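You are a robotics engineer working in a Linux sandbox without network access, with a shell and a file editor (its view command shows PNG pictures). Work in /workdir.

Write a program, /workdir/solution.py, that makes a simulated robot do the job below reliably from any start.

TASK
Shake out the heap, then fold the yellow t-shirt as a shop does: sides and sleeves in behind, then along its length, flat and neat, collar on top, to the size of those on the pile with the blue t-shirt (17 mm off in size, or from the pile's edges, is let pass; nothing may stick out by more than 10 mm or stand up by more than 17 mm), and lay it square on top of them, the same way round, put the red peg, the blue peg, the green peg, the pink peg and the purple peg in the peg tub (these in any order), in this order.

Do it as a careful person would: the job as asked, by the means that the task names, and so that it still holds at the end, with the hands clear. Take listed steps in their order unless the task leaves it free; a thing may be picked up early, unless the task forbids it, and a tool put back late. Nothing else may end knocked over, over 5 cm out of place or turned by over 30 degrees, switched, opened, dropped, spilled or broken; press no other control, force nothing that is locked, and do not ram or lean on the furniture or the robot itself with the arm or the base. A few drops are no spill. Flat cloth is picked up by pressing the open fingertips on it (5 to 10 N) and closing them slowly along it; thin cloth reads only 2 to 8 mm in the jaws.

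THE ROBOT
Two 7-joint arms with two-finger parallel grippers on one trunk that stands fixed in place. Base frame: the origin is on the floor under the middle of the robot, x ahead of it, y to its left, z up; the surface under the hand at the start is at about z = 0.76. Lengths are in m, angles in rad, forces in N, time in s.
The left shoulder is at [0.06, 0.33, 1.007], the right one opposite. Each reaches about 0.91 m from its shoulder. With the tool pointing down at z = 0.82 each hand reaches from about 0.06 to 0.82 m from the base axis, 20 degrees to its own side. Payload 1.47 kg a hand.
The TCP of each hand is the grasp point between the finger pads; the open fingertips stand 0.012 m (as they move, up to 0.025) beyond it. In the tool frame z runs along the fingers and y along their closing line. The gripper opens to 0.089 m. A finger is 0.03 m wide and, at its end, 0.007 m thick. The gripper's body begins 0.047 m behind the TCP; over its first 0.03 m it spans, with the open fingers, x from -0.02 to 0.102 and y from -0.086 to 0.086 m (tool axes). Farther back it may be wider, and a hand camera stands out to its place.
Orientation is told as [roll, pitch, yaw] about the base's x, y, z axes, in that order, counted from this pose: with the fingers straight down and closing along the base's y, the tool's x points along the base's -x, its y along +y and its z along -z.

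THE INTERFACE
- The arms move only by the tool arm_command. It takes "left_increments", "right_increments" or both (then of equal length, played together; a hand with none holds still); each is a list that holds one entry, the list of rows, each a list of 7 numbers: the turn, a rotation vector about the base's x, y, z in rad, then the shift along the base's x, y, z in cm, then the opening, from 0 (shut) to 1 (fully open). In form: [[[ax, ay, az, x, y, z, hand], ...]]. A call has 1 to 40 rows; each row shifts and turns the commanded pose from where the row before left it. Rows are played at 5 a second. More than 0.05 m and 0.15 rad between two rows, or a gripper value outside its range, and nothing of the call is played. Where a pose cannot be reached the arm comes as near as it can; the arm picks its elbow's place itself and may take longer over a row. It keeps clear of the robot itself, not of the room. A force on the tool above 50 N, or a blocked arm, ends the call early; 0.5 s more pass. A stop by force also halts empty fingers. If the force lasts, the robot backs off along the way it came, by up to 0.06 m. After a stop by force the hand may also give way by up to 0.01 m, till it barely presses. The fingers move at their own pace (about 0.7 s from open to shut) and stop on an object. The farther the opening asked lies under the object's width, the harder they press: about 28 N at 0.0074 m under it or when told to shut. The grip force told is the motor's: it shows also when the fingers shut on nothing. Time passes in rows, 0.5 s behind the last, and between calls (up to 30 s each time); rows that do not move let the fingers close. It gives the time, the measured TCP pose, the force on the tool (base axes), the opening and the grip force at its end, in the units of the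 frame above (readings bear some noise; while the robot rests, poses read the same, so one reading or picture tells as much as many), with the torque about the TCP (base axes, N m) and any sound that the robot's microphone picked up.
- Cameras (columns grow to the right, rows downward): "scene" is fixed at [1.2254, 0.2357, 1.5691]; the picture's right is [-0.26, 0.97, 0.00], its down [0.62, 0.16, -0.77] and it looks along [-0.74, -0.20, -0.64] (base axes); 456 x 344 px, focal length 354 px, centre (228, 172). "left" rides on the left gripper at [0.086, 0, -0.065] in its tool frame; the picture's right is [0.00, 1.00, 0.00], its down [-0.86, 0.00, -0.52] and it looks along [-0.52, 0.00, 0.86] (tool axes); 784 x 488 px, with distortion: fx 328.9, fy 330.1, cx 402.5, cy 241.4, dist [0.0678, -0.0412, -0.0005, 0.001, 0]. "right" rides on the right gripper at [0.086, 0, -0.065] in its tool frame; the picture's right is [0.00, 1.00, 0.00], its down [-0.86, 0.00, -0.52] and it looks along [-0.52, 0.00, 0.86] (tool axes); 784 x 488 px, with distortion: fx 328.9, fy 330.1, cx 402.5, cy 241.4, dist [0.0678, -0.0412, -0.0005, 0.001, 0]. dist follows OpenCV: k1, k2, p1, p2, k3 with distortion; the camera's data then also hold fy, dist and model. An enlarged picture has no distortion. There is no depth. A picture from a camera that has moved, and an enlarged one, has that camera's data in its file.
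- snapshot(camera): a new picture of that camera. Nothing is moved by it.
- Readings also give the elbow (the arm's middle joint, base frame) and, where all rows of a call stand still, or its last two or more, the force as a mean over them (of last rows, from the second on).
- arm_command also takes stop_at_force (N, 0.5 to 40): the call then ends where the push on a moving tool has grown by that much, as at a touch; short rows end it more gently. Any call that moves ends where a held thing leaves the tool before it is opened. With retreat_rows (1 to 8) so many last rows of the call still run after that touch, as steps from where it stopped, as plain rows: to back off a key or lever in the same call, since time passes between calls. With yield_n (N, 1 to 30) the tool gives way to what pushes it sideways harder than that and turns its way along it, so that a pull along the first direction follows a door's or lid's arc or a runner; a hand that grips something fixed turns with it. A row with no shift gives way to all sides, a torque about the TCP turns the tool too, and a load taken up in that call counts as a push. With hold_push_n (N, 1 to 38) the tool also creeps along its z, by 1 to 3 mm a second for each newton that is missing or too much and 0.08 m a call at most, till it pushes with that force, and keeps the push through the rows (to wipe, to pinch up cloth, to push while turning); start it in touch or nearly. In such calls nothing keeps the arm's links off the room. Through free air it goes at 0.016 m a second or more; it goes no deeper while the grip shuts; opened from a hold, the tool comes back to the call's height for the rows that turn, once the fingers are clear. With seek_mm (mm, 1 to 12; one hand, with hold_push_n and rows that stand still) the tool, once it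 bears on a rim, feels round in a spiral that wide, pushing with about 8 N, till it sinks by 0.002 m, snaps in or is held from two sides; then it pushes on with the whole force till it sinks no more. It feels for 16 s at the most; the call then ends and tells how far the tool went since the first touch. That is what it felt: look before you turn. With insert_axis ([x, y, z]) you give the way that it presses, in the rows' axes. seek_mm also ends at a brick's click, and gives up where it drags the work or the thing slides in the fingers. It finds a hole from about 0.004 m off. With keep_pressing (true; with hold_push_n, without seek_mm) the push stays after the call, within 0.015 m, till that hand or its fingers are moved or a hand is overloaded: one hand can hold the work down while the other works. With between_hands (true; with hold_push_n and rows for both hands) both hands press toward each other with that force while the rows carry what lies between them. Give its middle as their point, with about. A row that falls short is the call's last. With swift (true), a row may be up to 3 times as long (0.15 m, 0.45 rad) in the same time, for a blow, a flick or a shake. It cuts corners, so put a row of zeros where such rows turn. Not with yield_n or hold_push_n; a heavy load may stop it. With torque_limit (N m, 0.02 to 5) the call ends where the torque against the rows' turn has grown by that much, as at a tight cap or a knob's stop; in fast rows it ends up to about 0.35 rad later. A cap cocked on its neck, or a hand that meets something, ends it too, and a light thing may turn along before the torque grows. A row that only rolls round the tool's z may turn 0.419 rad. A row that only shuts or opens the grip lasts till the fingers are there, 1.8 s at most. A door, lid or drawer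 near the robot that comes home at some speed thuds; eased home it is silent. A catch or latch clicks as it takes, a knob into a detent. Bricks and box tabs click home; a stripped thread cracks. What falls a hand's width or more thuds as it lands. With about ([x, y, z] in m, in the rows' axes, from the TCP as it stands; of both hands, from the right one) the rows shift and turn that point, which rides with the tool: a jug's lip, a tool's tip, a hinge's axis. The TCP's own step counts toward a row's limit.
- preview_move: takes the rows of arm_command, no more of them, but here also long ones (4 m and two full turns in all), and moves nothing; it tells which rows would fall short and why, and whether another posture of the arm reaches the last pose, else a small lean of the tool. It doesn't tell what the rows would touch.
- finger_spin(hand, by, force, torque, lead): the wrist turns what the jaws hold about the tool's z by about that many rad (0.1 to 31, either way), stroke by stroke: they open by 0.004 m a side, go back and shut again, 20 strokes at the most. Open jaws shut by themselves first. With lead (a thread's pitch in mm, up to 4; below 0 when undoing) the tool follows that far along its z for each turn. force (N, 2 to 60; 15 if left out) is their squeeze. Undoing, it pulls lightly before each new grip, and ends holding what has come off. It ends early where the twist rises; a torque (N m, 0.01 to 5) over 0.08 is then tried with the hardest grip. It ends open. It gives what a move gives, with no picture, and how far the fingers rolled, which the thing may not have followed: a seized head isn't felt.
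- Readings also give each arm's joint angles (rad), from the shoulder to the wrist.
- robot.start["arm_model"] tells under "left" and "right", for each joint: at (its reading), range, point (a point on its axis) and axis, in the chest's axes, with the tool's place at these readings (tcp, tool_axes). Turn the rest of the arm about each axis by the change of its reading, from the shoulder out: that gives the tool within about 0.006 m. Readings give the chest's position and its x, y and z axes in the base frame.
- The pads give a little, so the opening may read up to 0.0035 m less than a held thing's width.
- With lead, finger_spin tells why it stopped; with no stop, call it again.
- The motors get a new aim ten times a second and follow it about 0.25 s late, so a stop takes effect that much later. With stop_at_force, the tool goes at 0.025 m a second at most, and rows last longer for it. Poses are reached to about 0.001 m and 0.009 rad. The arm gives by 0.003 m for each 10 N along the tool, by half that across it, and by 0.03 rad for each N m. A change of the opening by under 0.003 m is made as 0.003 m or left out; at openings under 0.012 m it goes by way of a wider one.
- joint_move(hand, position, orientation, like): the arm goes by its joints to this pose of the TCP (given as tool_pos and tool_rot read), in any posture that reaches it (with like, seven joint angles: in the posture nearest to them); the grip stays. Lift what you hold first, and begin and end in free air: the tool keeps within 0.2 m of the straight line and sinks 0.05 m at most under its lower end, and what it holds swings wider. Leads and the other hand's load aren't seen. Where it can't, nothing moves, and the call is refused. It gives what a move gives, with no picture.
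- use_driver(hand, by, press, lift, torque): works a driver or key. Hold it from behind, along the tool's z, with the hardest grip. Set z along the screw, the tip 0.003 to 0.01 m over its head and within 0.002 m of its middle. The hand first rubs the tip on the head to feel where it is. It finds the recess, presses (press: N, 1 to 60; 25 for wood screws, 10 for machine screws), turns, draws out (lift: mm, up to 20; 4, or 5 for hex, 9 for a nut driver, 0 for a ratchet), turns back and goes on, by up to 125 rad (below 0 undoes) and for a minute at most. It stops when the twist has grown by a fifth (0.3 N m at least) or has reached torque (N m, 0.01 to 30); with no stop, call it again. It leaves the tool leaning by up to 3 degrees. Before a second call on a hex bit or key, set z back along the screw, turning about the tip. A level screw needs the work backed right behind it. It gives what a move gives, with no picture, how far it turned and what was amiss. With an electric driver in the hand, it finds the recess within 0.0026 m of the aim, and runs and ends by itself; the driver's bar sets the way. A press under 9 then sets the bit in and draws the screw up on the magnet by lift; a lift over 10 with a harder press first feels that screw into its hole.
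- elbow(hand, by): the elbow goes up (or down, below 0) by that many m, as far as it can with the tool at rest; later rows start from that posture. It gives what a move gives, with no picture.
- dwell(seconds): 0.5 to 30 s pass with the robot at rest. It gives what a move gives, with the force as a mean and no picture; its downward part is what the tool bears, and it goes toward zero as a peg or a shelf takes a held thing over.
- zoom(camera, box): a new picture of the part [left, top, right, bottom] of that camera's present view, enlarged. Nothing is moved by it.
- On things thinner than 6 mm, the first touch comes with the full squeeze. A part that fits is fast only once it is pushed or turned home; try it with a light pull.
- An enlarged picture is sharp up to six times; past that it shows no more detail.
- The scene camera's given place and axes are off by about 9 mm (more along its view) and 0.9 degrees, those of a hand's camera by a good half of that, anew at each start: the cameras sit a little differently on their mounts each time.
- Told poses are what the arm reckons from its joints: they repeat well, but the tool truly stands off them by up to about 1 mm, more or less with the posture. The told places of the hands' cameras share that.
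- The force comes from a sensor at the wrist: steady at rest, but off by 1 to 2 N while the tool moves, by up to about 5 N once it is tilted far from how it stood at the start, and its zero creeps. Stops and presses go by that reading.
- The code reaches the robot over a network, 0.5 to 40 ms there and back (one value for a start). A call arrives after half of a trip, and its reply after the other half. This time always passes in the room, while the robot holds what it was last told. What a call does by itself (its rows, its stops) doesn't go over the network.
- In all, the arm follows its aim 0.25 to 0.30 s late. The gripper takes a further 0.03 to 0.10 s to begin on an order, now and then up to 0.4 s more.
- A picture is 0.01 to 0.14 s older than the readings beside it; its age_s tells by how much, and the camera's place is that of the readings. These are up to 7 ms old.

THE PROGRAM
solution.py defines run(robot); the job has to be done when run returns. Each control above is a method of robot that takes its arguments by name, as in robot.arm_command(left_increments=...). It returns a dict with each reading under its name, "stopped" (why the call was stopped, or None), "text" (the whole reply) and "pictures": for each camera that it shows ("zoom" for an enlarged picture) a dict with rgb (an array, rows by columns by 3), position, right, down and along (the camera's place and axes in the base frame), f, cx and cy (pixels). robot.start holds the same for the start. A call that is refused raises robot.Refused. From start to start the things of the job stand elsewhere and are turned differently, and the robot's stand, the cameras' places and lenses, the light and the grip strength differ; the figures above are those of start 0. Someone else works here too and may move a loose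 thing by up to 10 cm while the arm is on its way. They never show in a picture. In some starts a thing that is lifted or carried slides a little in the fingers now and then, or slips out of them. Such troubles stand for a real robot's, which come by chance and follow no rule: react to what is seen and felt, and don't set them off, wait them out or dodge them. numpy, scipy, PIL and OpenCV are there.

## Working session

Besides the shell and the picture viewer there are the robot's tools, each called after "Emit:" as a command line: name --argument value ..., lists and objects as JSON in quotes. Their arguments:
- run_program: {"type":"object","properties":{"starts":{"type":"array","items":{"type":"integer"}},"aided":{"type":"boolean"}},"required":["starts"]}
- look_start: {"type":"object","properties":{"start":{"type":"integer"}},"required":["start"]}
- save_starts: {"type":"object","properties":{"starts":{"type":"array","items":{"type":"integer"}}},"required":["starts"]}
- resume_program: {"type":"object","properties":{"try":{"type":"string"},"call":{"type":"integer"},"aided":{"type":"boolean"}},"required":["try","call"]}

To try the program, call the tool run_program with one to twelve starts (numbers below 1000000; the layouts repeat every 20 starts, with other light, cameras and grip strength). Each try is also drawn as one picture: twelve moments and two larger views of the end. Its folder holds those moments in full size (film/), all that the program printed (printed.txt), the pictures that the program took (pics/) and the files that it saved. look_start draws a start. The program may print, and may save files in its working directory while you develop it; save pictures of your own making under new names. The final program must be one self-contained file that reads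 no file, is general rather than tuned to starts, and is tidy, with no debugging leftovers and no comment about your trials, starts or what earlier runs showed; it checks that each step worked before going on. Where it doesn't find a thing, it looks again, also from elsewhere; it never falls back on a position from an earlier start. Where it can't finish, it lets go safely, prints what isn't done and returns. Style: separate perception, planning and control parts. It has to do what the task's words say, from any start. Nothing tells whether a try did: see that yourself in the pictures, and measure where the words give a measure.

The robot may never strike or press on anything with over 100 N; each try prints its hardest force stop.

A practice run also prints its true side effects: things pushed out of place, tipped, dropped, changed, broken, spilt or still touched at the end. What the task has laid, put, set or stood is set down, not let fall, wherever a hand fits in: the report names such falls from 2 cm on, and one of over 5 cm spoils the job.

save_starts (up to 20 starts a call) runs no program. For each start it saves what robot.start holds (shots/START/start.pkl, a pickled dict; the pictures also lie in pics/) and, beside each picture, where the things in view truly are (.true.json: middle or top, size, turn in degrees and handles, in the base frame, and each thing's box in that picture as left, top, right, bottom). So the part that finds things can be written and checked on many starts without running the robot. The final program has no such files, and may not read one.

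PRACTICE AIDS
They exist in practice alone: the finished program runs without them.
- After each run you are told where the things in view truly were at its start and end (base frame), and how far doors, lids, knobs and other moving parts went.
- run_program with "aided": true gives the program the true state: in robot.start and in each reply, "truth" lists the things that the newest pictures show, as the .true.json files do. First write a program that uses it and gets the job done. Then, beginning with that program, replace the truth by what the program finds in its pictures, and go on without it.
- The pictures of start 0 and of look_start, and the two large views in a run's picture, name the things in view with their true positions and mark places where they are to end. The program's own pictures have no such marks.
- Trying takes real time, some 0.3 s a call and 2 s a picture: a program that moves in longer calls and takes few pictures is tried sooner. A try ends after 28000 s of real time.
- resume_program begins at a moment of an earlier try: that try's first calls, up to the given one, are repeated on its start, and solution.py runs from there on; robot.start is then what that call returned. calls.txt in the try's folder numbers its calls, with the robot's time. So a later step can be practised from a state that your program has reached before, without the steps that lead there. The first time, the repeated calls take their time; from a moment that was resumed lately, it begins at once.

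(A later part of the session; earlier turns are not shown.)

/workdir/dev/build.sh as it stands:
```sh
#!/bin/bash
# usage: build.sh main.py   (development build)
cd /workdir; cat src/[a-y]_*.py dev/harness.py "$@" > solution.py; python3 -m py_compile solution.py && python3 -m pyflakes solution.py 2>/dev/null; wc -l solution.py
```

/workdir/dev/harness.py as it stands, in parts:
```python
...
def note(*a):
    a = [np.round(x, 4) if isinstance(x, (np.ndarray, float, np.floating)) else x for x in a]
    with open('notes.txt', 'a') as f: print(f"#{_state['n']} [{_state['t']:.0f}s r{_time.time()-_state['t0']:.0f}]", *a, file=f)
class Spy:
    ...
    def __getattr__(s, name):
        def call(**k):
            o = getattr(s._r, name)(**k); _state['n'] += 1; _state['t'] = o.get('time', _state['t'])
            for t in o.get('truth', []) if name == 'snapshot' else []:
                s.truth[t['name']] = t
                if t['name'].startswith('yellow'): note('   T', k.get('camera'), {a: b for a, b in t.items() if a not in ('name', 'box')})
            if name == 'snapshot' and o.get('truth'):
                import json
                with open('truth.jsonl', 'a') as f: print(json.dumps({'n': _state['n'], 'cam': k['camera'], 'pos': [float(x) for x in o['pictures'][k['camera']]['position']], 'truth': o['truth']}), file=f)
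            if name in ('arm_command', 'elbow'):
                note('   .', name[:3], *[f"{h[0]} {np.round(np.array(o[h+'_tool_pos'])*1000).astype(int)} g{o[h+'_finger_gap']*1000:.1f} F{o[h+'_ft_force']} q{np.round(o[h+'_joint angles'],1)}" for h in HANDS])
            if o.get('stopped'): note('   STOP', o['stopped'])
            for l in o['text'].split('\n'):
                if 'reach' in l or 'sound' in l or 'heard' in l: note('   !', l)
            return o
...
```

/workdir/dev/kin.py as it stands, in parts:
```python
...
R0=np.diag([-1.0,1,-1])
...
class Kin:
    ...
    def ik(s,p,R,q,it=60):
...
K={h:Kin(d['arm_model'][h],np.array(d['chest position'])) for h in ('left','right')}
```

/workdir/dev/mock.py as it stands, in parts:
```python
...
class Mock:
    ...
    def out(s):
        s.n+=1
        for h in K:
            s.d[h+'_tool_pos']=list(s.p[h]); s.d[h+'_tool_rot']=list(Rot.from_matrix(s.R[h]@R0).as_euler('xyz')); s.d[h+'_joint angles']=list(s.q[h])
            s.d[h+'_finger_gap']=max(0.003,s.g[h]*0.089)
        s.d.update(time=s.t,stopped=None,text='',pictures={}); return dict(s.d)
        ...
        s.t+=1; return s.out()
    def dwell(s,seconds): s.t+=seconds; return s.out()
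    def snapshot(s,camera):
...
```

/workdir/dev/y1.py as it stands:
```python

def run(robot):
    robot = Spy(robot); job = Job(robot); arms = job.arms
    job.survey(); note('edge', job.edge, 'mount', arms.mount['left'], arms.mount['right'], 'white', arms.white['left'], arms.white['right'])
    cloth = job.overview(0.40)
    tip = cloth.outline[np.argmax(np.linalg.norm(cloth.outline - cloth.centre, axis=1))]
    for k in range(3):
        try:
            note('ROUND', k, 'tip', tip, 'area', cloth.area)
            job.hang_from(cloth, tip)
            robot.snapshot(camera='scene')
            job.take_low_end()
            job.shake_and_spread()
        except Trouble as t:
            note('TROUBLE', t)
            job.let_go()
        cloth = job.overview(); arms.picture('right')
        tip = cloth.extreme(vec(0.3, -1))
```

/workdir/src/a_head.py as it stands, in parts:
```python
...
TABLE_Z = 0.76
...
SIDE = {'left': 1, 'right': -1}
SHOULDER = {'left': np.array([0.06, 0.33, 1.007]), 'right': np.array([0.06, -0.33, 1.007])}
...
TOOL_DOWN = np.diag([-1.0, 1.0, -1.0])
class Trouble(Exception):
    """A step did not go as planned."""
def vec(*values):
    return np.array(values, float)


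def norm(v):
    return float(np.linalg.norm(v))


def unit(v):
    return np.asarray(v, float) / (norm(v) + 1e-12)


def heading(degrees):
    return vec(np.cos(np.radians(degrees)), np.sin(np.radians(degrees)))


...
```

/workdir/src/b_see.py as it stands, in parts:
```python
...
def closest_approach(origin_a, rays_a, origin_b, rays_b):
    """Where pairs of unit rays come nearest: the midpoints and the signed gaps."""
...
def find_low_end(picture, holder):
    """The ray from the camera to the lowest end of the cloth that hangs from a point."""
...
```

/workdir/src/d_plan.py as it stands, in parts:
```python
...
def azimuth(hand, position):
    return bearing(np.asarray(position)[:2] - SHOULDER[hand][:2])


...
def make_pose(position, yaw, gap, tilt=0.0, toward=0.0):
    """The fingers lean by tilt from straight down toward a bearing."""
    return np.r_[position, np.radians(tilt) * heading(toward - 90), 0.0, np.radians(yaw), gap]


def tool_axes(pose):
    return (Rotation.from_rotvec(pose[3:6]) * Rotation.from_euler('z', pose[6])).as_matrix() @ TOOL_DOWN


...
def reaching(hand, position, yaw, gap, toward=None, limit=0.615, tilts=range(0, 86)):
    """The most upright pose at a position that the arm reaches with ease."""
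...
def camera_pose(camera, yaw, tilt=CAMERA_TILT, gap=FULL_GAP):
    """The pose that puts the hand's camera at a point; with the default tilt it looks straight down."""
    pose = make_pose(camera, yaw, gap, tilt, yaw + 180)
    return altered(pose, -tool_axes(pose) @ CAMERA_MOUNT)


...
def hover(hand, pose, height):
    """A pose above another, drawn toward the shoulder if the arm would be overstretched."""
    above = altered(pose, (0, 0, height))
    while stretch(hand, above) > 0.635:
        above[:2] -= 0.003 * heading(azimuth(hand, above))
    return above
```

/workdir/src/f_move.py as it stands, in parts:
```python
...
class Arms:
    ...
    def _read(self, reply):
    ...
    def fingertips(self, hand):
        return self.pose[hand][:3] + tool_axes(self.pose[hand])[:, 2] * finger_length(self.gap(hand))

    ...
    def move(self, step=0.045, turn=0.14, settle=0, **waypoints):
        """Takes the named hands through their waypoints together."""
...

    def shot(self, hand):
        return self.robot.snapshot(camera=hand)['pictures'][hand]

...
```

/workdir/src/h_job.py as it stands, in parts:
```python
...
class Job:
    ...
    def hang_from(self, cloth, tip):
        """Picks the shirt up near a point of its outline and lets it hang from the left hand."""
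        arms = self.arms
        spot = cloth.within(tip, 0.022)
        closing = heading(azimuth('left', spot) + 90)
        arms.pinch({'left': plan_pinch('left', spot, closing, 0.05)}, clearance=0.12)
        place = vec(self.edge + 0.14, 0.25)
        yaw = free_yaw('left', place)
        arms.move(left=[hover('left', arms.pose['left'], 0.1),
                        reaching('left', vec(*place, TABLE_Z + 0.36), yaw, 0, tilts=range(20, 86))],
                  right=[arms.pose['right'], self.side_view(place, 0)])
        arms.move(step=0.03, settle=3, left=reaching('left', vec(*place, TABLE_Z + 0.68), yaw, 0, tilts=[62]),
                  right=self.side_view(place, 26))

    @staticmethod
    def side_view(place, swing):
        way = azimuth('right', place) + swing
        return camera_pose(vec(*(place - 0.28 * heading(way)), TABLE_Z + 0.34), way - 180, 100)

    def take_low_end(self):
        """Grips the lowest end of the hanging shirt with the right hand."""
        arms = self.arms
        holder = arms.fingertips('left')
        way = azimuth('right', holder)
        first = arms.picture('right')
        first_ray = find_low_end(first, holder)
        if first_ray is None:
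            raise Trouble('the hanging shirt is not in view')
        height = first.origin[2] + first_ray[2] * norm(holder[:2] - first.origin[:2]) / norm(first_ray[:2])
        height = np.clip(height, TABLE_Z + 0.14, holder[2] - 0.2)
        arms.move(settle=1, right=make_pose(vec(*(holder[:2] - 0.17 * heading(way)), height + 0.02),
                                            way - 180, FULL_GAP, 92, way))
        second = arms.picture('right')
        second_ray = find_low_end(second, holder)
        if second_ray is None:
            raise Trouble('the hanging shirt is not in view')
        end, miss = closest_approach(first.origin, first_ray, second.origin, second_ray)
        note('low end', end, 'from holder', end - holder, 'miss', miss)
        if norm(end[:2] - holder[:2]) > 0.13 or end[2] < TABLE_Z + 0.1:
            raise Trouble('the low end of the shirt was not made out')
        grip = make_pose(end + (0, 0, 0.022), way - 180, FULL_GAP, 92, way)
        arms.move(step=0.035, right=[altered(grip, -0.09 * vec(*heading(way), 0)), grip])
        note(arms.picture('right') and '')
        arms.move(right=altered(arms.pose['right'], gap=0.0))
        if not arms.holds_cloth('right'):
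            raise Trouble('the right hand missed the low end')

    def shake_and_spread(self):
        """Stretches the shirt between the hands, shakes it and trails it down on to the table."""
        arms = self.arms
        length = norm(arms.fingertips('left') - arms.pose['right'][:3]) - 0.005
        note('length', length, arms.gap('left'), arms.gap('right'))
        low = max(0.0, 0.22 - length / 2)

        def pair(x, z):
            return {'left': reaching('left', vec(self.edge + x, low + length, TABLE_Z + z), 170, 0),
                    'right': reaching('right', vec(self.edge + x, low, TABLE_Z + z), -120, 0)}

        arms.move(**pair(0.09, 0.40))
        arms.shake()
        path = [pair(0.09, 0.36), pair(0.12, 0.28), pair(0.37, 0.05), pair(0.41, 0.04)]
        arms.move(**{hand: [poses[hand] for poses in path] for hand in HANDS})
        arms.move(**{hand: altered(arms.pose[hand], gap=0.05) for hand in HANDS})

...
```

```bash
cd /workdir; python3 - <<'E'
s=open('src/h_job.py').read()
a=s.index("        arms.move(left=[hover('left', arms.pose['left'], 0.1),"); b=s.index("        note('low end'")
s=s[:a]+'''        arms.move(left=[hover('left', arms.pose['left'], 0.1),
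                        reaching('left', vec(*place, TABLE_Z + 0.36), yaw, 0, tilts=range(20, 86))],
                  right=[arms.pose['right'], self.side_view(place, 0, TABLE_Z + 0.34)])
        arms.move(step=0.03, settle=3, left=reaching('left', vec(*place, TABLE_Z + 0.68), yaw, 0, tilts=[62]),
                  right=self.side_view(place, 28, TABLE_Z + 0.34))

    @staticmethod
    def side_view(place, swing, height):
        """The right hand's pose for seeing the end of a cloth that hangs over a place, down to a height."""
        way = azimuth('right', place) + swing
        return camera_pose(vec(*(place - 0.26 * heading(way)), height + 0.11), way - 180, 80)

    def sight_low_end(self, holder):
        picture = self.arms.picture('right')
        ray = find_low_end(picture, holder)
        if ray is None:
            raise Trouble('the hanging shirt is not in view')
        return picture.origin, ray

    def take_low_end(self):
        """Grips the lowest end of the hanging shirt with the right hand."""
        arms = self.arms
        holder = arms.fingertips('left')
        way = azimuth('right', holder)
        origin, ray = self.sight_low_end(holder)
        height = origin[2] + ray[2] * norm(holder[:2] - origin[:2]) / norm(ray[:2])
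        sights = []
        for swing in (28, 0):
            arms.move(settle=1, right=self.side_view(holder[:2], swing, max(height, TABLE_Z + 0.14)))
            sights += self.sight_low_end(holder)
        end, miss = closest_approach(*sights)
'''+s[b:]
s=s.replace("FULL_GAP, 92, way)","FULL_GAP, 88, way)")
open('src/h_job.py','w').write(s)
E
dev/build.sh dev/y1.py; V=1 python3 dev/mock.py 4 2>&1 | sed -n 8,20p;  for i in 14 110 106; do python3 dev/mock.py $i 2>&1 | head -8 | cut -c1-200; done
```

```text
636 solution.py
#20 25.4 l [0.442 0.25  1.12 ] [ 0.4 -0.6 -0.1  2.2 -0.1  1.1  0.1] r [0.326 0.074 1.114] [ 0.8 -0.3  0.2  2.8 -0.1 -0.7  0.1]
#21 28.7 l [0.442 0.25  1.44 ] [ 0.3 -0.7 -0.1  1.8 -0.1  0.9  0.1] r [0.422 0.04  1.114] [ 0.6  0.2 -0.3  2.1 -1.4 -1.2  0.8]
#24 30.0 r [0.438 0.036 0.99 ] [ 0.5  0.5 -0.2  2.2 -1.2 -1.3  0.5]
#26 32.5 r [0.342 0.073 0.99 ] [ 0.9  0.2  0.1  2.8  0.  -1.2 -0. ]
#28 34.4 r [0.444 0.25  0.991] [ 1.   0.7  0.   2.   0.1 -1.1 -0.1]
#30 35.1 r [0.444 0.25  0.991] [ 1.   0.7  0.   2.   0.1 -1.1 -0.1]
#31 38.0 l [0.392 0.437 1.16 ] [ 0.2 -0.4 -0.4  1.9 -0.2  1.7 -0.3] r [0.392 0.003 1.16 ] [ 0.8  0.   0.   1.5 -0.   1.7 -0.3]
#32 40.1 l [0.392 0.437 1.16 ] [ 0.1 -0.4 -0.3  1.9 -0.1  1.7 -0.4] r [0.392 0.003 1.16 ] [ 0.8  0.   0.   1.5 -0.   1.7 -0.3]
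#33 43.2 l [0.712 0.437 0.8  ] [-0.1  0.8 -0.2  1.3  0.1  1.  -0.4] r [0.712 0.003 0.8  ] [ 0.5  1.  -0.   1.1  0.1  0.9 -0.6]
#34 43.9 l [0.712 0.437 0.8  ] [-0.1  0.8 -0.2  1.3  0.1  1.  -0.4] r [0.712 0.003 0.8  ] [ 0.5  1.  -0.   1.1  0.1  0.9 -0.6]
#35 47.4 l [0.432 0.19  1.16 ] [ 0.2 -0.7  0.2  2.3 -0.1  1.   0.4] r [ 0.432 -0.2    1.16 ] [ 0.5 -0.7 -0.   2.3 -0.3  1.1  0.6]
#38 50.3 l [0.378 0.066 0.789] [ 0.5  0.1  0.2  2.5 -0.   0.5  0. ]
#39 53.6 l [0.378 0.066 0.79 ] [ 0.6  0.1  0.1  2.5 -0.   0.5  0. ]
#26 IK {'right': (6, np.float64(0.135), array([0.44, 0.25, 0.99]), array([ 3.1, -1.6, -1.6,  2. ,  0. , -1.2, -1.6]))}
#28 IK {'right': (0, np.float64(0.135), array([0.44, 0.25, 0.99]), array([ 3.1, -1.6, -1.6,  2. ,  0. , -1.2, -1.6]))}
#29 IK {'right': (11, np.float64(0.26), array([0.39, 0.  , 1.16]), array([ 3.1, -0.7, -1.8,  0.8,  2.3, -1.7, -3. ]))}
#30 IK {'right': (7, np.float64(0.26), array([0.39, 0.  , 1.16]), array([ 3.1, -0.7, -1.8,  0.8,  2.3, -1.7, -3. ]))}
#31 IK {'right': (12, np.float64(0.257), array([0.71, 0.  , 0.8 ]), array([ 3.1, -1.5, -1.6,  0.3,  1.5, -1.4, -3.1]))}
#32 IK {'right': (0, np.float64(0.424), array([0.71, 0.  , 0.8 ]), array([ 3.1, -1.5, -1.6,  0.7,  1.5, -1.4, -3.1]))}
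#33 IK {'right': (7, np.float64(0.048), array([ 0.58, -0.09,  1.02]), array([ 3.1, -1.1, -1.5,  1. ,  1.7, -1.7, -2.7]))}
#47 IK {'right': (6, np.float64(0.135), array([0.44, 0.25, 0.99]), array([ 3.1, -1.6, -1.6,  2. ,  0. , -1.2, -1.6]))}
#31 IK {'right': (6, np.float64(0.024), array([0.44, 0.25, 0.99]), array([-0.2,  1.8,  1.6,  2. , -3.1,  0.8,  1.3]))}
#33 IK {'right': (0, np.float64(0.023), array([0.44, 0.25, 0.99]), array([-0.2,  1.7,  1.6,  2. , -3.1,  0.8,  1.4]))}
#17 [15s r3] edge 0.302 mount [ 0.0027 -0.0044  0.002   0.006  -0.0049  0.0037] [ 0.003  -0.004   0.002   0.0066 -0.0056  0.0036] white [200. 181. 173.] [183. 166. 159.]
#20 [18s r4] ROUND 0 tip [0.36  0.047] area 0.0885
#30 [36s r5] low end [0.4442 0.2496 0.9694] from holder [-0.0194  0.0041 -0.4589] miss 0.0028
#32 [38s r5] 
#33 [38s r5] length 0.4323 0.003 0.003
#40 [51s r6] ROUND 1 tip [0.38  0.044] area 0.0885
#28 IK {'right': (6, np.float64(0.024), array([0.44, 0.25, 0.99]), array([ 2.9, -1.8, -1.5,  2. , -3.1,  0.8,  1.4]))}
#30 IK {'right': (0, np.float64(0.024), array([0.44, 0.25, 0.99]), array([ 2.9, -1.8, -1.5,  2. , -3.1,  0.8,  1.4]))}
#32 IK {'right': (5, np.float64(0.005), array([0.39, 0.  , 1.23]), array([ 3.1, -0.7, -1.3,  1. , -0.9,  2.2,  0.2]))}
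#33 IK {'right': (12, np.float64(0.012), array([0.71, 0.  , 0.8 ]), array([ 3.1, -1.7, -1.3,  1. , -1.9,  1.6, -0.1]))}
#34 IK {'right': (0, np.float64(0.014), array([0.71, 0.  , 0.8 ]), array([ 3.1, -1.7, -1.3,  1. , -1.9,  1.6, -0.1]))}
#35 IK {'right': (2, np.float64(0.055), array([0.71, 0.  , 0.91]), array([ 3.1, -1.5, -1.3,  0.9, -1.7,  1.7, -0.2]))}
#41 IK {'right': (11, np.float64(0.006), array([ 0.37, -0.05,  1.13]), array([ 3. , -2. , -0.4,  2.6, -2. ,  2.2,  1. ]))}
#49 IK {'right': (6, np.float64(0.024), array([0.44, 0.25, 0.99]), array([ 2.9, -1.8, -1.5,  2. , -3.1,  0.8,  1.3]))}
```

```bash
cd /workdir; python3 - <<'E'
s=open('src/h_job.py').read()
s=s.replace("""        closing = heading(azimuth('left', spot) + 90)
""","""        closing = heading(azimuth('left', spot) + 90)
        arms.level_wrist('right', self.side_view(SHOULDER['right'][:2] + 0.7 * heading(20), 0, TABLE_Z + 0.38))
""")
s=s.replace("""        arms.move(**pair(0.09, 0.40))
""","""        way = azimuth('right', arms.pose['right'])
        upright = make_pose(arms.pose['right'][:3] + vec(*(-0.08 * heading(way)), 0.04), way - 180, 0, 15, way)
        beside = upright[:3] + 0.9 * length * unit(vec(0.1, 0.8, 0.6))
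        arms.move(left=[reaching('left', beside, 170, 0, tilts=range(35, 86)), pair(0.09, 0.40)['left']],
                  right=[upright, pair(0.09, 0.40)['right']])
""")
open('src/h_job.py','w').write(s)
s=open('src/f_move.py').read()
s=s.replace("""    def shot(self, hand):""","""    def level_wrist(self, hand, pose):
        \"\"\"Goes to a pose with the fingers level, the elbow up and the wrist bent back in the arm's plane.\"\"\"
        angles = Rotation.from_matrix(tool_axes(pose) @ TOOL_DOWN).as_euler('xyz')
        posture = [-SIDE[hand] * np.radians(azimuth(hand, pose)), -0.3, 0.0, 2.6, 0.0, -0.7, 0.0]
        try:
            reply = self.robot.joint_move(hand=hand, position=pose[:3].tolist(), orientation=angles.tolist(),
                                          like=[float(angle) for angle in posture])
            self.pose[hand][6] = pose[6]
            self._read(reply)
        except self.robot.Refused as refusal:
            note('joint_move refused', refusal)
        self.move(**{hand: pose})

    def shot(self, hand):""")
open('src/f_move.py','w').write(s)
s=open('dev/mock.py').read()
s=s.replace("    def dwell(","""    def joint_move(s,hand,position,orientation,like):
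        s.p[hand]=np.array(position); s.R[hand]=Rot.from_euler('xyz',orientation).as_matrix()@R0; s.q[hand],e=K[hand].ik(s.p[hand],s.R[hand],like); s.t+=3
        if s.v: print('jm',s.q[hand].round(2),e)
        return s.out()
    def dwell(""")
open('dev/mock.py','w').write(s)
s=open('dev/harness.py').read()
s=s.replace("('arm_command', 'elbow')","('arm_command', 'elbow', 'joint_move')")
open('dev/harness.py','w').write(s)
E
dev/build.sh dev/y1.py; V=1 python3 dev/mock.py 4 2>&1 | sed -n 6,22p;  for i in 14 110 106; do python3 dev/mock.py $i 2>&1 | grep "IK\|NEAR" | head -8 | cut -c1-200; done
```

```text
654 solution.py
jm [ 0.35 -0.42 -0.    2.73 -0.   -0.57  0.  ] 0.00014714572927245788
#19 18.4 r [ 0.52  -0.163  1.154] [ 0.3 -0.4 -0.   2.7 -0.  -0.6  0. ]
#20 21.5 l [0.373 0.065 0.789] [ 0.6  0.1  0.1  2.5 -0.   0.5  0. ]
#21 24.8 l [0.373 0.065 0.79 ] [ 0.6  0.1  0.1  2.5 -0.   0.5  0. ]
#22 28.1 l [0.442 0.25  1.12 ] [ 0.4 -0.6 -0.1  2.2 -0.1  1.1  0.1] r [0.326 0.074 1.114] [ 0.8 -0.3  0.2  2.8 -0.1 -0.7  0.1]
#23 31.4 l [0.442 0.25  1.44 ] [ 0.4 -0.7 -0.1  1.8 -0.1  0.9  0.1] r [0.422 0.04  1.114] [ 0.6  0.2 -0.3  2.1 -1.4 -1.2  0.8]
#26 32.7 r [0.438 0.036 0.99 ] [ 0.5  0.5 -0.2  2.2 -1.2 -1.3  0.5]
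#28 35.2 r [0.342 0.073 0.99 ] [ 0.9  0.2  0.1  2.8  0.  -1.2 -0. ]
#30 37.1 r [0.444 0.25  0.991] [ 1.   0.7  0.   2.   0.1 -1.1 -0.1]
#32 37.8 r [0.444 0.25  0.991] [ 1.   0.7  0.   2.   0.1 -1.1 -0.1]
#33 41.3 l [0.392 0.437 1.16 ] [ 0.2 -0.4 -0.3  1.9 -0.1  1.7 -0.3] r [0.392 0.003 1.16 ] [ 1.   0.  -0.2  1.5  0.   1.7 -0.3]
#34 43.4 l [0.392 0.437 1.16 ] [ 0.1 -0.4 -0.3  1.9 -0.1  1.7 -0.4] r [0.392 0.003 1.16 ] [ 1.   0.  -0.2  1.5  0.   1.7 -0.3]
#35 46.5 l [0.712 0.437 0.8  ] [-0.1  0.8 -0.1  1.3  0.1  1.  -0.4] r [0.712 0.003 0.8  ] [ 0.5  1.  -0.1  1.1  0.1  0.9 -0.6]
#36 47.2 l [0.712 0.437 0.8  ] [-0.1  0.8 -0.1  1.3  0.1  1.  -0.4] r [0.712 0.003 0.8  ] [ 0.5  1.  -0.1  1.1  0.1  0.9 -0.6]
#37 50.7 l [0.432 0.19  1.16 ] [ 0.2 -0.7  0.2  2.3 -0.1  1.   0.4] r [ 0.432 -0.2    1.16 ] [ 0.6 -0.7 -0.1  2.3 -0.3  1.1  0.6]
jm [ 0.35 -0.42 -0.    2.73 -0.   -0.57  0.  ] 0.00014714572927245788
#41 54.4 r [ 0.52  -0.163  1.154] [ 0.3 -0.4 -0.   2.7 -0.  -0.6  0. ]
```

```bash
cd /workdir; sed -i 's/range(3)/range(2)/' dev/y1.py; dev/build.sh dev/y1.py
```

```text
654 solution.py
```

Emit:
run_program --starts '[100,101,102,103,110,113,114,117]' --aided true

```text
start 100: the program ran to its end; ended at 120 s after 62 calls; force stops 0; side effects: none; picture: runs/014_start100/film.png
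truly, at the start (base frame, m): yellow t-shirt middle [0.507, 0.421, 0.792], its own corners (two of the hem, then the upper outer ends) [[0.586, 0.425, 0.761], [0.514, 0.417, 0.761], [0.458, 0.519, 0.761], [0.562, 0.344, 0.761]], the middle of its top edge [0.423, 0.444, 0.765], 20% lying open; red peg middle [0.628, -0.219, 0.774], turned 93.0 degrees; peg tub top [0.677, -0.353, 0.764], turned -91.0 degrees; blue peg middle [0.653, -0.111, 0.774], turned 86.0 degrees; green peg middle [0.678, -0.219, 0.774], turned 92.0 degrees; pink peg middle [0.703, -0.111, 0.774], turned 88.0 degrees; purple peg middle [0.728, -0.219, 0.774], turned 94.0 degrees; lid middle [0.65, -0.505, 0.997], turned 90.0 degrees; lid middle [0.68, -0.635, 0.985], turned 90.0 degrees; orange flask middle [0.65, -0.505, 0.884], turned 90.0 degrees; drinking bottle middle [0.68, -0.635, 0.876], turned 90.0 degrees
truly, at the end (base frame, m): yellow t-shirt middle [0.667, 0.188, 0.768], its own corners (two of the hem, then the upper outer ends) [[0.702, 0.449, 0.773], [0.501, 0.29, 0.767], [0.6, -0.003, 0.768], [0.564, 0.161, 0.762]], the middle of its top edge [0.728, 0.014, 0.78], 48% lying open; red peg middle [0.628, -0.219, 0.774], turned 93.0 degrees; peg tub top [0.677, -0.353, 0.764], turned -91.0 degrees; blue peg middle [0.653, -0.111, 0.774], turned 86.0 degrees; green peg middle [0.678, -0.219, 0.774], turned 92.0 degrees; pink peg middle [0.703, -0.111, 0.774], turned 88.0 degrees; purple peg middle [0.728, -0.219, 0.774], turned 94.0 degrees; folded blue t-shirt middle [0.455, -0.226, 0.791], turned -89.0 degrees; folded white t-shirt middle [0.465, -0.222, 0.77], turned -91.0 degrees; lid middle [0.65, -0.505, 0.997], turned 90.0 degrees

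start 101: the program ran to its end; ended at 111 s after 60 calls; force stops 0; side effects: none; picture: runs/014_start101/film.png
truly, at the start (base frame, m): yellow t-shirt middle [0.513, 0.439, 0.792], its own corners (two of the hem, then the upper outer ends) [[0.434, 0.435, 0.761], [0.506, 0.443, 0.761], [0.562, 0.341, 0.761], [0.458, 0.516, 0.761]], the middle of its top edge [0.597, 0.416, 0.765], 20% lying open; red peg middle [0.628, -0.219, 0.774], turned 93.0 degrees; peg tub top [0.687, -0.384, 0.764], turned -86.0 degrees; blue peg middle [0.653, -0.111, 0.774], turned 86.0 degrees; green peg middle [0.678, -0.219, 0.774], turned 92.0 degrees; pink peg middle [0.703, -0.111, 0.774], turned 88.0 degrees; purple peg middle [0.728, -0.219, 0.774], turned 94.0 degrees; folded blue t-shirt middle [0.444, -0.214, 0.791], turned -91.0 degrees; folded white t-shirt middle [0.454, -0.213, 0.77], turned -94.0 degrees; lid middle [0.65, -0.505, 0.997], turned 90.0 degrees; little wooden board middle [0.678, -0.165, 0.764], turned 0.0 degrees; orange flask middle [0.65, -0.505, 0.884], turned 90.0 degrees; peg tub middle [0.687, -0.384, 0.785], turned -86.0 degrees
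truly, at the end (base frame, m): yellow t-shirt middle [0.702, 0.246, 0.768], its own corners (two of the hem, then the upper outer ends) [[0.501, 0.252, 0.762], [0.713, 0.419, 0.786], [0.705, 0.425, 0.772], [0.703, -0.006, 0.763]], the middle of its top edge [0.664, 0.189, 0.766], 56% lying open; red peg middle [0.628, -0.219, 0.774], turned 93.0 degrees; peg tub top [0.687, -0.384, 0.764], turned -86.0 degrees; blue peg middle [0.653, -0.111, 0.774], turned 86.0 degrees; green peg middle [0.678, -0.219, 0.774], turned 92.0 degrees; pink peg middle [0.703, -0.111, 0.774], turned 88.0 degrees; purple peg middle [0.728, -0.219, 0.774], turned 94.0 degrees; folded blue t-shirt middle [0.444, -0.214, 0.791], turned -91.0 degrees; folded white t-shirt middle [0.454, -0.213, 0.77], turned -94.0 degrees; lid middle [0.65, -0.505, 0.997], turned 90.0 degrees

start 102: the program ran to its end; ended at 109 s after 61 calls; force stops 0; side effects: none; picture: runs/014_start102/film.png
truly, at the start (base frame, m): yellow t-shirt middle [0.507, 0.421, 0.792], its own corners (two of the hem, then the upper outer ends) [[0.586, 0.425, 0.761], [0.514, 0.417, 0.761], [0.457, 0.519, 0.761], [0.562, 0.344, 0.761]], the middle of its top edge [0.422, 0.444, 0.765], 20% lying open; red peg middle [0.628, -0.219, 0.774], turned 93.0 degrees; peg tub top [0.711, -0.371, 0.764], turned -87.0 degrees; blue peg middle [0.653, -0.111, 0.774], turned 86.0 degrees; green peg middle [0.678, -0.219, 0.774], turned 92.0 degrees; pink peg middle [0.703, -0.111, 0.774], turned 88.0 degrees; purple peg middle [0.728, -0.219, 0.774], turned 94.0 degrees; folded blue t-shirt middle [0.455, -0.226, 0.791], turned -89.0 degrees; folded white t-shirt middle [0.465, -0.222, 0.77], turned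 -91.0 degrees; lid middle [0.65, -0.505, 0.997], turned 90.0 degrees; little wooden board middle [0.678, -0.165, 0.764], turned 0.0 degrees; orange flask middle [0.65, -0.505, 0.884], turned 90.0 degrees; peg tub middle [0.711, -0.371, 0.785], turned -87.0 degrees
truly, at the end (base frame, m): yellow t-shirt middle [0.688, 0.255, 0.775], its own corners (two of the hem, then the upper outer ends) [[0.546, 0.24, 0.762], [0.712, 0.441, 0.778], [0.645, 0.457, 0.778], [0.725, -0.002, 0.771]], the middle of its top edge [0.645, 0.229, 0.766], 35% lying open; red peg middle [0.628, -0.219, 0.774], turned 93.0 degrees; peg tub top [0.711, -0.371, 0.764], turned -87.0 degrees; blue peg middle [0.653, -0.111, 0.774], turned 86.0 degrees; green peg middle [0.678, -0.219, 0.774], turned 92.0 degrees; pink peg middle [0.703, -0.111, 0.774], turned 88.0 degrees; purple peg middle [0.728, -0.219, 0.774], turned 94.0 degrees; folded blue t-shirt middle [0.455, -0.226, 0.791], turned -89.0 degrees; folded white t-shirt middle [0.465, -0.222, 0.77], turned -91.0 degrees; lid middle [0.65, -0.505, 0.997], turned 90.0 degrees

start 103: the program ran to its end; ended at 112 s after 61 calls; force stops 0; side effects: none; picture: runs/014_start103/film.png
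truly, at the start (base frame, m): yellow t-shirt middle [0.513, 0.439, 0.792], its own corners (two of the hem, then the upper outer ends) [[0.434, 0.435, 0.761], [0.506, 0.443, 0.761], [0.562, 0.341, 0.761], [0.458, 0.516, 0.761]], the middle of its top edge [0.597, 0.416, 0.765], 20% lying open; red peg middle [0.642, -0.214, 0.774], turned 97.0 degrees; peg tub top [0.699, -0.356, 0.764], turned -89.0 degrees; blue peg middle [0.66, -0.104, 0.774], turned 90.0 degrees; green peg middle [0.692, -0.21, 0.774], turned 96.0 degrees; pink peg middle [0.71, -0.101, 0.774], turned 92.0 degrees; purple peg middle [0.742, -0.207, 0.774], turned 98.0 degrees; lid middle [0.65, -0.505, 0.997], turned 90.0 degrees; lid middle [0.68, -0.635, 0.985], turned 90.0 degrees; orange flask middle [0.65, -0.505, 0.884], turned 90.0 degrees; drinking bottle middle [0.68, -0.635, 0.876], turned 90.0 degrees
truly, at the end (base frame, m): yellow t-shirt middle [0.518, 0.217, 0.79], its own corners (two of the hem, then the upper outer ends) [[0.513, 0.21, 0.797], [0.61, 0.179, 0.812], [0.506, 0.223, 0.78], [0.409, 0.241, 0.761]], the middle of its top edge [0.541, 0.143, 0.766], 18% lying open; red peg middle [0.642, -0.214, 0.774], turned 97.0 degrees; peg tub top [0.699, -0.356, 0.764], turned -89.0 degrees; blue peg middle [0.66, -0.104, 0.774], turned 90.0 degrees; green peg middle [0.692, -0.21, 0.774], turned 96.0 degrees; pink peg middle [0.71, -0.101, 0.774], turned 92.0 degrees; purple peg middle [0.742, -0.207, 0.774], turned 98.0 degrees; folded blue t-shirt middle [0.455, -0.226, 0.791], turned -89.0 degrees; folded white t-shirt middle [0.465, -0.222, 0.77], turned -91.0 degrees; lid middle [0.65, -0.505, 0.997], turned 90.0 degrees

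start 110: the program ran to its end; ended at 120 s after 63 calls; force stops 0; side effects: none; picture: runs/014_start110/film.png
truly, at the start (base frame, m): yellow t-shirt middle [0.513, 0.439, 0.792], its own corners (two of the hem, then the upper outer ends) [[0.434, 0.435, 0.761], [0.506, 0.443, 0.761], [0.562, 0.341, 0.761], [0.458, 0.516, 0.761]], the middle of its top edge [0.597, 0.416, 0.765], 20% lying open; red peg middle [0.638, -0.215, 0.774], turned 91.0 degrees; peg tub top [0.694, -0.371, 0.764], turned -90.0 degrees; blue peg middle [0.667, -0.108, 0.774], turned 84.0 degrees; green peg middle [0.688, -0.217, 0.774], turned 90.0 degrees; pink peg middle [0.717, -0.11, 0.774], turned 86.0 degrees; purple peg middle [0.738, -0.218, 0.774], turned 92.0 degrees; lid middle [0.65, -0.505, 0.997], turned 90.0 degrees; folded blue t-shirt middle [0.451, -0.205, 0.791], turned -92.0 degrees; orange flask middle [0.65, -0.505, 0.884], turned 90.0 degrees; folded white t-shirt middle [0.461, -0.204, 0.77], turned -95.0 degrees; peg tub middle [0.694, -0.371, 0.785], turned -90.0 degrees; little wooden board middle [0.69, -0.163, 0.764], turned -2.0 degrees; lid middle [0.68, -0.635, 0.985], turned 90.0 degrees; drinking bottle middle [0.68, -0.635, 0.876], turned 90.0 degrees
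truly, at the end (base frame, m): yellow t-shirt middle [0.668, 0.205, 0.766], its own corners (two of the hem, then the upper outer ends) [[0.516, 0.294, 0.762], [0.694, 0.479, 0.771], [0.502, 0.213, 0.766], [0.652, 0.006, 0.774]], the middle of its top edge [0.697, 0.039, 0.766], 55% lying open; red peg middle [0.638, -0.215, 0.774], turned 91.0 degrees; peg tub top [0.694, -0.371, 0.764], turned -90.0 degrees; blue peg middle [0.667, -0.108, 0.774], turned 84.0 degrees; green peg middle [0.688, -0.217, 0.774], turned 90.0 degrees; pink peg middle [0.717, -0.11, 0.774], turned 86.0 degrees; purple peg middle [0.738, -0.218, 0.774], turned 92.0 degrees; folded blue t-shirt middle [0.451, -0.205, 0.791], turned -92.0 degrees; folded white t-shirt middle [0.461, -0.204, 0.77], turned -95.0 degrees; lid middle [0.65, -0.505, 0.997], turned 90.0 degrees

start 113: the program ran to its end; ended at 105 s after 61 calls; force stops 0; side effects: none; picture: runs/014_start113/film.png
truly, at the start (base frame, m): yellow t-shirt middle [0.513, 0.439, 0.792], its own corners (two of the hem, then the upper outer ends) [[0.434, 0.435, 0.761], [0.506, 0.443, 0.761], [0.562, 0.341, 0.761], [0.458, 0.516, 0.761]], the middle of its top edge [0.597, 0.416, 0.765], 20% lying open; red peg middle [0.628, -0.219, 0.774], turned 93.0 degrees; peg tub top [0.696, -0.356, 0.764], turned -86.0 degrees; blue peg middle [0.653, -0.111, 0.774], turned 86.0 degrees; green peg middle [0.678, -0.219, 0.774], turned 92.0 degrees; pink peg middle [0.703, -0.111, 0.774], turned 88.0 degrees; purple peg middle [0.728, -0.219, 0.774], turned 94.0 degrees; folded blue t-shirt middle [0.446, -0.185, 0.791], turned -88.0 degrees; folded white t-shirt middle [0.456, -0.181, 0.77], turned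 -91.0 degrees; lid middle [0.65, -0.505, 0.997], turned 90.0 degrees; little wooden board middle [0.678, -0.165, 0.764], turned 0.0 degrees; orange flask middle [0.65, -0.505, 0.884], turned 90.0 degrees; peg tub middle [0.696, -0.356, 0.785], turned -86.0 degrees
truly, at the end (base frame, m): yellow t-shirt middle [0.532, 0.21, 0.789], its own corners (two of the hem, then the upper outer ends) [[0.523, 0.123, 0.774], [0.588, 0.183, 0.766], [0.507, 0.164, 0.784], [0.458, 0.265, 0.766]], the middle of its top edge [0.484, 0.158, 0.762], 17% lying open; red peg middle [0.628, -0.219, 0.774], turned 93.0 degrees; peg tub top [0.696, -0.356, 0.764], turned -86.0 degrees; blue peg middle [0.653, -0.111, 0.774], turned 86.0 degrees; green peg middle [0.678, -0.219, 0.774], turned 92.0 degrees; pink peg middle [0.703, -0.111, 0.774], turned 88.0 degrees; purple peg middle [0.728, -0.219, 0.774], turned 94.0 degrees; folded blue t-shirt middle [0.446, -0.185, 0.791], turned -88.0 degrees; folded white t-shirt middle [0.456, -0.181, 0.77], turned -91.0 degrees; lid middle [0.65, -0.505, 0.997], turned 90.0 degrees

start 114: the program ran to its end; ended at 115 s after 61 calls; force stops 0; side effects: none; picture: runs/014_start114/film.png
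truly, at the start (base frame, m): yellow t-shirt middle [0.407, 0.421, 0.792], its own corners (two of the hem, then the upper outer ends) [[0.486, 0.425, 0.761], [0.414, 0.417, 0.761], [0.357, 0.519, 0.761], [0.462, 0.344, 0.761]], the middle of its top edge [0.322, 0.444, 0.765], 20% lying open; red peg middle [0.528, -0.219, 0.774], turned 93.0 degrees; peg tub top [0.587, -0.382, 0.764], turned -87.0 degrees; blue peg middle [0.553, -0.111, 0.774], turned 86.0 degrees; green peg middle [0.578, -0.219, 0.774], turned 92.0 degrees; pink peg middle [0.603, -0.111, 0.774], turned 88.0 degrees; purple peg middle [0.628, -0.219, 0.774], turned 94.0 degrees; folded blue t-shirt middle [0.338, -0.227, 0.791], turned -88.0 degrees; folded white t-shirt middle [0.349, -0.222, 0.77], turned -90.0 degrees; little wooden board middle [0.578, -0.165, 0.764], turned 0.0 degrees; lid middle [0.55, -0.505, 0.997], turned 90.0 degrees; peg tub middle [0.587, -0.382, 0.785], turned -87.0 degrees; orange flask middle [0.55, -0.505, 0.884], turned 90.0 degrees
truly, at the end (base frame, m): yellow t-shirt middle [0.589, 0.26, 0.774], its own corners (two of the hem, then the upper outer ends) [[0.438, 0.246, 0.762], [0.616, 0.429, 0.785], [0.593, 0.473, 0.778], [0.608, 0.008, 0.769]], the middle of its top edge [0.545, 0.244, 0.766], 34% lying open; red peg middle [0.528, -0.219, 0.774], turned 93.0 degrees; peg tub top [0.587, -0.382, 0.764], turned -87.0 degrees; blue peg middle [0.553, -0.111, 0.774], turned 86.0 degrees; green peg middle [0.578, -0.219, 0.774], turned 92.0 degrees; pink peg middle [0.603, -0.111, 0.774], turned 88.0 degrees; purple peg middle [0.628, -0.219, 0.774], turned 94.0 degrees; folded blue t-shirt middle [0.338, -0.227, 0.791], turned -88.0 degrees; folded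 white t-shirt middle [0.349, -0.222, 0.77], turned -90.0 degrees; lid middle [0.55, -0.505, 0.997], turned 90.0 degrees

start 117: the program ran to its end; ended at 109 s after 62 calls; force stops 0; side effects: none; picture: runs/014_start117/film.png
truly, at the start (base frame, m): yellow t-shirt middle [0.513, 0.439, 0.792], its own corners (two of the hem, then the upper outer ends) [[0.434, 0.435, 0.761], [0.506, 0.443, 0.761], [0.562, 0.341, 0.761], [0.458, 0.516, 0.761]], the middle of its top edge [0.597, 0.416, 0.765], 20% lying open; red peg middle [0.628, -0.219, 0.774], turned 93.0 degrees; peg tub top [0.679, -0.382, 0.764], turned -95.0 degrees; blue peg middle [0.653, -0.111, 0.774], turned 86.0 degrees; green peg middle [0.678, -0.219, 0.774], turned 92.0 degrees; pink peg middle [0.703, -0.111, 0.774], turned 88.0 degrees; purple peg middle [0.728, -0.219, 0.774], turned 94.0 degrees; folded blue t-shirt middle [0.444, -0.203, 0.791], turned -86.0 degrees; folded white t-shirt middle [0.456, -0.196, 0.77], turned -88.0 degrees; lid middle [0.65, -0.505, 0.997], turned 90.0 degrees; little wooden board middle [0.678, -0.165, 0.764], turned 0.0 degrees; orange flask middle [0.65, -0.505, 0.884], turned 90.0 degrees; peg tub middle [0.679, -0.382, 0.785], turned -95.0 degrees
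truly, at the end (base frame, m): yellow t-shirt middle [0.692, 0.253, 0.77], its own corners (two of the hem, then the upper outer ends) [[0.513, 0.266, 0.762], [0.709, 0.424, 0.79], [0.696, 0.42, 0.782], [0.704, 0.007, 0.763]], the middle of its top edge [0.64, 0.193, 0.766], 45% lying open; red peg middle [0.628, -0.219, 0.774], turned 93.0 degrees; peg tub top [0.679, -0.382, 0.764], turned -95.0 degrees; blue peg middle [0.653, -0.111, 0.774], turned 86.0 degrees; green peg middle [0.678, -0.219, 0.774], turned 92.0 degrees; pink peg middle [0.703, -0.111, 0.774], turned 88.0 degrees; purple peg middle [0.728, -0.219, 0.774], turned 94.0 degrees; folded blue t-shirt middle [0.444, -0.203, 0.791], turned -86.0 degrees; folded white t-shirt middle [0.456, -0.196, 0.77], turned -88.0 degrees; lid middle [0.65, -0.505, 0.997], turned 90.0 degrees
```

```bash
cd /workdir; ls runs; for r in runs/014*; do echo $r; grep -v "   \. \|   T " $r/notes.txt | cut -c1-200; done
```

```text
002_start0
003_start0
003_start3
004_start0
005_start0
006_start0
007_start0
008_start0
009_start0
010_start0
012_start0
013_start0
014_start100
014_start101
014_start102
014_start103
014_start110
014_start113
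014_start114
014_start117
runs/014_start100
#6 [7s r14]    ! left hand out of reach, approached as far as the arm can: row 1
#8 [8s r17]    ! right hand out of reach, approached as far as the arm can: row 1
#12 [11s r26]    ! right hand out of reach, approached as far as the arm can: row 1
#15 [14s r37] edge 0.3 mount [-0.0037  0.0054  0.0113 -0.001   0.0119  0.0059] [ 0.0006  0.0031  0.0104 -0.0019 -0.0024  0.0095] white [199. 191. 184.] [180. 174. 168.]
#17 [18s r44] ROUND 0 tip [0.457 0.538] area 0.0288
#29 [45s r268] low end [0.4108 0.234  0.954 ] from holder [-0.0514 -0.0112 -0.4731] miss -0.0061
#31 [47s r284] 
#32 [49s r298] length 0.4486 0.004 0.0025
#38 [65s r440]    ! right hand out of reach, approached as far as the arm can: row 1
#40 [65s r444] ROUND 1 tip [ 0.715 -0.027] area 0.0975
#52 [98s r666] low end [0.4588 0.1995 0.9579] from holder [-0.0025 -0.0467 -0.4707] miss 0.0002
#54 [100s r683] 
#55 [106s r732] length 0.4461 0.0047 0.0043
runs/014_start101
#6 [6s r14]    ! left hand out of reach, approached as far as the arm can: row 1
#8 [8s r17]    ! right hand out of reach, approached as far as the arm can: row 1
#14 [13s r35] edge 0.302 mount [-0.0016 -0.0038 -0.002   0.0016  0.001  -0.001 ] [ 0.0081  0.0013  0.0063 -0.0068  0.0091 -0.0074] white [186. 174. 165.] [184. 171. 162.]
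#16 [17s r41] ROUND 0 tip [0.444 0.537] area 0.0292
#28 [44s r278] low end [0.4914 0.2096 1.0217] from holder [ 0.0274 -0.0353 -0.4056] miss -0.0025
#30 [46s r297] 
#31 [51s r336] length 0.3808 0.0068 0.0036
#38 [65s r487] ROUND 1 tip [0.703 0.015] area 0.0502
#50 [93s r745] low end [0.5101 0.2668 0.9851] from holder [ 0.0466  0.0209 -0.443 ] miss -0.0007
#52 [95s r764] 
#53 [97s r782] length 0.4186 0.006 0.0036
runs/014_start102
#6 [7s r15]    ! left hand out of reach, approached as far as the arm can: row 1
#8 [8s r18]    ! right hand out of reach, approached as far as the arm can: row 1
#12 [11s r27]    ! right hand out of reach, approached as far as the arm can: row 1
#15 [14s r35] edge 0.3 mount [ 0.0017 -0.0004 -0.0087  0.003   0.0082  0.0078] [-0.0023 -0.0067  0.0084 -0.0029  0.002   0.0017] white [179. 176. 176.] [142. 132. 127.]
#17 [18s r42] ROUND 0 tip [0.58  0.323] area 0.0294
#29 [44s r280] low end [0.5053 0.2629 1.0039] from holder [ 0.0434  0.0179 -0.4244] miss 0.0008
#31 [47s r301] 
#32 [49s r326] length 0.3997 0.0064 0.0032
#39 [63s r466] ROUND 1 tip [0.752 0.028] area 0.0511
#51 [91s r698] low end [0.4848 0.2833 0.9698] from holder [ 0.0231  0.0383 -0.4591] miss 0.0
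#53 [93s r718] 
#54 [96s r737] length 0.4344 0.0071 0.0032
runs/014_start103
#6 [6s r13]    ! left hand out of reach, approached as far as the arm can: row 1
#8 [8s r16]    ! right hand out of reach, approached as far as the arm can: row 1
#12 [11s r25]    ! right hand out of reach, approached as far as the arm can: row 1
#15 [14s r35] edge 0.302 mount [ 0.0011  0.0003 -0.0015 -0.001  -0.0044 -0.0024] [-0.0003 -0.0002  0.0016 -0.0006 -0.0027  0.0029] white [191. 180. 178.] [174. 160. 157.]
#17 [19s r43]    ! right hand out of reach, approached as far as the arm can: row 1
#18 [19s r44] ROUND 0 tip [0.444 0.537] area 0.0293
#30 [46s r303] low end [0.4927 0.2115 1.0207] from holder [ 0.0289 -0.0339 -0.4071] miss -0.0009
#32 [48s r321] 
#33 [50s r340] length 0.3836 0.0063 0.0028
#40 [66s r517] ROUND 1 tip [0.764 0.013] area 0.0516
#52 [95s r722] low end [0.5024 0.2769 0.9669] from holder [ 0.0388  0.0311 -0.4616] miss 0.0071
#54 [97s r740] 
#55 [99s r752] TROUBLE the right hand missed the low end
runs/014_start110
#6 [7s r13]    ! left hand out of reach, approached as far as the arm can: row 1
#8 [8s r17]    ! right hand out of reach, approached as far as the arm can: row 1
#12 [12s r26]    ! right hand out of reach, approached as far as the arm can: row 1
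#16 [15s r34]    ! right hand out of reach, approached as far as the arm can: row 1
#16 [15s r37] edge 0.3 mount [-0.0015  0.0019  0.0029 -0.008   0.0059  0.0027] [-0.0042  0.0021  0.001  -0.0039  0.0129  0.0098] white [164. 150. 143.] [160. 146. 138.]
#18 [21s r44]    ! right hand out of reach, approached as far as the arm can: row 1
#19 [21s r46] ROUND 0 tip [0.443 0.537] area 0.0297
#31 [51s r312] low end [0.4859 0.2094 1.0215] from holder [ 0.0246 -0.0366 -0.4068] miss -0.0
#33 [53s r330] 
#34 [55s r348] length 0.3826 0.0064 0.0024
#41 [72s r506] ROUND 1 tip [0.761 0.021] area 0.0897
#53 [97s r671] low end [0.5084 0.2293 0.9761] from holder [ 0.0476 -0.0169 -0.4514] miss -0.0036
#55 [99s r689] 
#56 [105s r730] length 0.4274 0.0044 0.0036
runs/014_start113
#6 [6s r13]    ! left hand out of reach, approached as far as the arm can: row 1
#8 [8s r16]    ! right hand out of reach, approached as far as the arm can: row 1
#14 [13s r32] edge 0.3 mount [ 0.0067 -0.003   0.0107 -0.0056  0.0025 -0.0051] [-0.0031  0.0026  0.0049  0.003  -0.0093 -0.0039] white [169. 162. 155.] [177. 165. 156.]
#16 [17s r39] ROUND 0 tip [0.444 0.539] area 0.03
#28 [43s r306] low end [0.4846 0.2133 1.0148] from holder [ 0.0228 -0.0321 -0.414 ] miss -0.0007
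#30 [45s r330] 
#31 [48s r352] length 0.3882 0.0064 0.0024
#38 [62s r495] ROUND 1 tip [0.767 0.013] area 0.0919
#50 [86s r656] low end [0.5    0.267  0.9643] from holder [ 0.0391  0.0211 -0.4629] miss -0.0008
#51 [88s r668]    ! right hand out of reach, approached as far as the arm can: row 6 (row 6: joint 1 at its end (1 is at the shoulder); short by 0.029 m and 0.0 rad)
#52 [89s r673]    ! right hand out of reach, approached as far as the arm can: row 1
#53 [90s r678]    ! right hand out of reach, approached as far as the arm can: row 1 (row 1: joint 1 at its end (1 is at the shoulder); short by 0.029 m and 0.0 rad)
#54 [91s r682]    ! right hand out of reach, approached as far as the arm can: row 1
#54 [91s r682] TROUBLE the right hand fell short of its goal
#59 [104s r789]    ! right hand out of reach, approached as far as the arm can: row 1
runs/014_start114
#6 [6s r15]    ! left hand out of reach, approached as far as the arm can: row 1
#8 [8s r18]    ! right hand out of reach, approached as far as the arm can: row 1
#12 [11s r27]    ! right hand out of reach, approached as far as the arm can: row 1
#15 [14s r36] edge 0.202 mount [-0.      0.0014  0.0082  0.0068 -0.001   0.0056] [-0.0025 -0.0027  0.0021 -0.0007  0.0127  0.0014] white [150. 138. 126.] [150. 139. 125.]
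#17 [18s r42] ROUND 0 tip [0.476 0.322] area 0.0288
#29 [44s r265] low end [0.402  0.2471 1.0079] from holder [ 0.0384  0.002  -0.4199] miss 0.0027
#31 [46s r284] 
#32 [51s r333] length 0.3945 0.0065 0.0041
#39 [65s r467] ROUND 1 tip [0.632 0.028] area 0.0512
#51 [93s r708] low end [0.4243 0.2827 0.9794] from holder [ 0.0603  0.0383 -0.4484] miss -0.0009
#53 [95s r728] 
#54 [101s r779] length 0.4272 0.0071 0.0048
runs/014_start117
#6 [7s r14]    ! left hand out of reach, approached as far as the arm can: row 1
#8 [8s r17]    ! right hand out of reach, approached as far as the arm can: row 1
#12 [12s r26]    ! right hand out of reach, approached as far as the arm can: row 1
#15 [16s r33]    ! left hand out of reach, approached as far as the arm can: row 1
#16 [16s r38] edge 0.302 mount [ 0.0004  0.0013 -0.0054 -0.0017 -0.0044 -0.0067] [-0.0038 -0.0003 -0.0026  0.0079 -0.0029 -0.0037] white [239. 215. 196.] [209. 195. 185.]
#18 [20s r45] ROUND 0 tip [0.442 0.535] area 0.0289
#30 [47s r290] low end [0.4806 0.2117 1.0216] from holder [ 0.0168 -0.0344 -0.4071] miss -0.0005
#32 [49s r309] 
#33 [52s r326] length 0.3817 0.0073 0.0033
#40 [67s r488] ROUND 1 tip [0.728 0.027] area 0.0531
#52 [89s r666] low end [0.5282 0.2713 1.0036] from holder [ 0.064   0.0257 -0.4244] miss -0.0031
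#54 [92s r690] 
#55 [94s r710] length 0.4027 0.0076 0.0036
```

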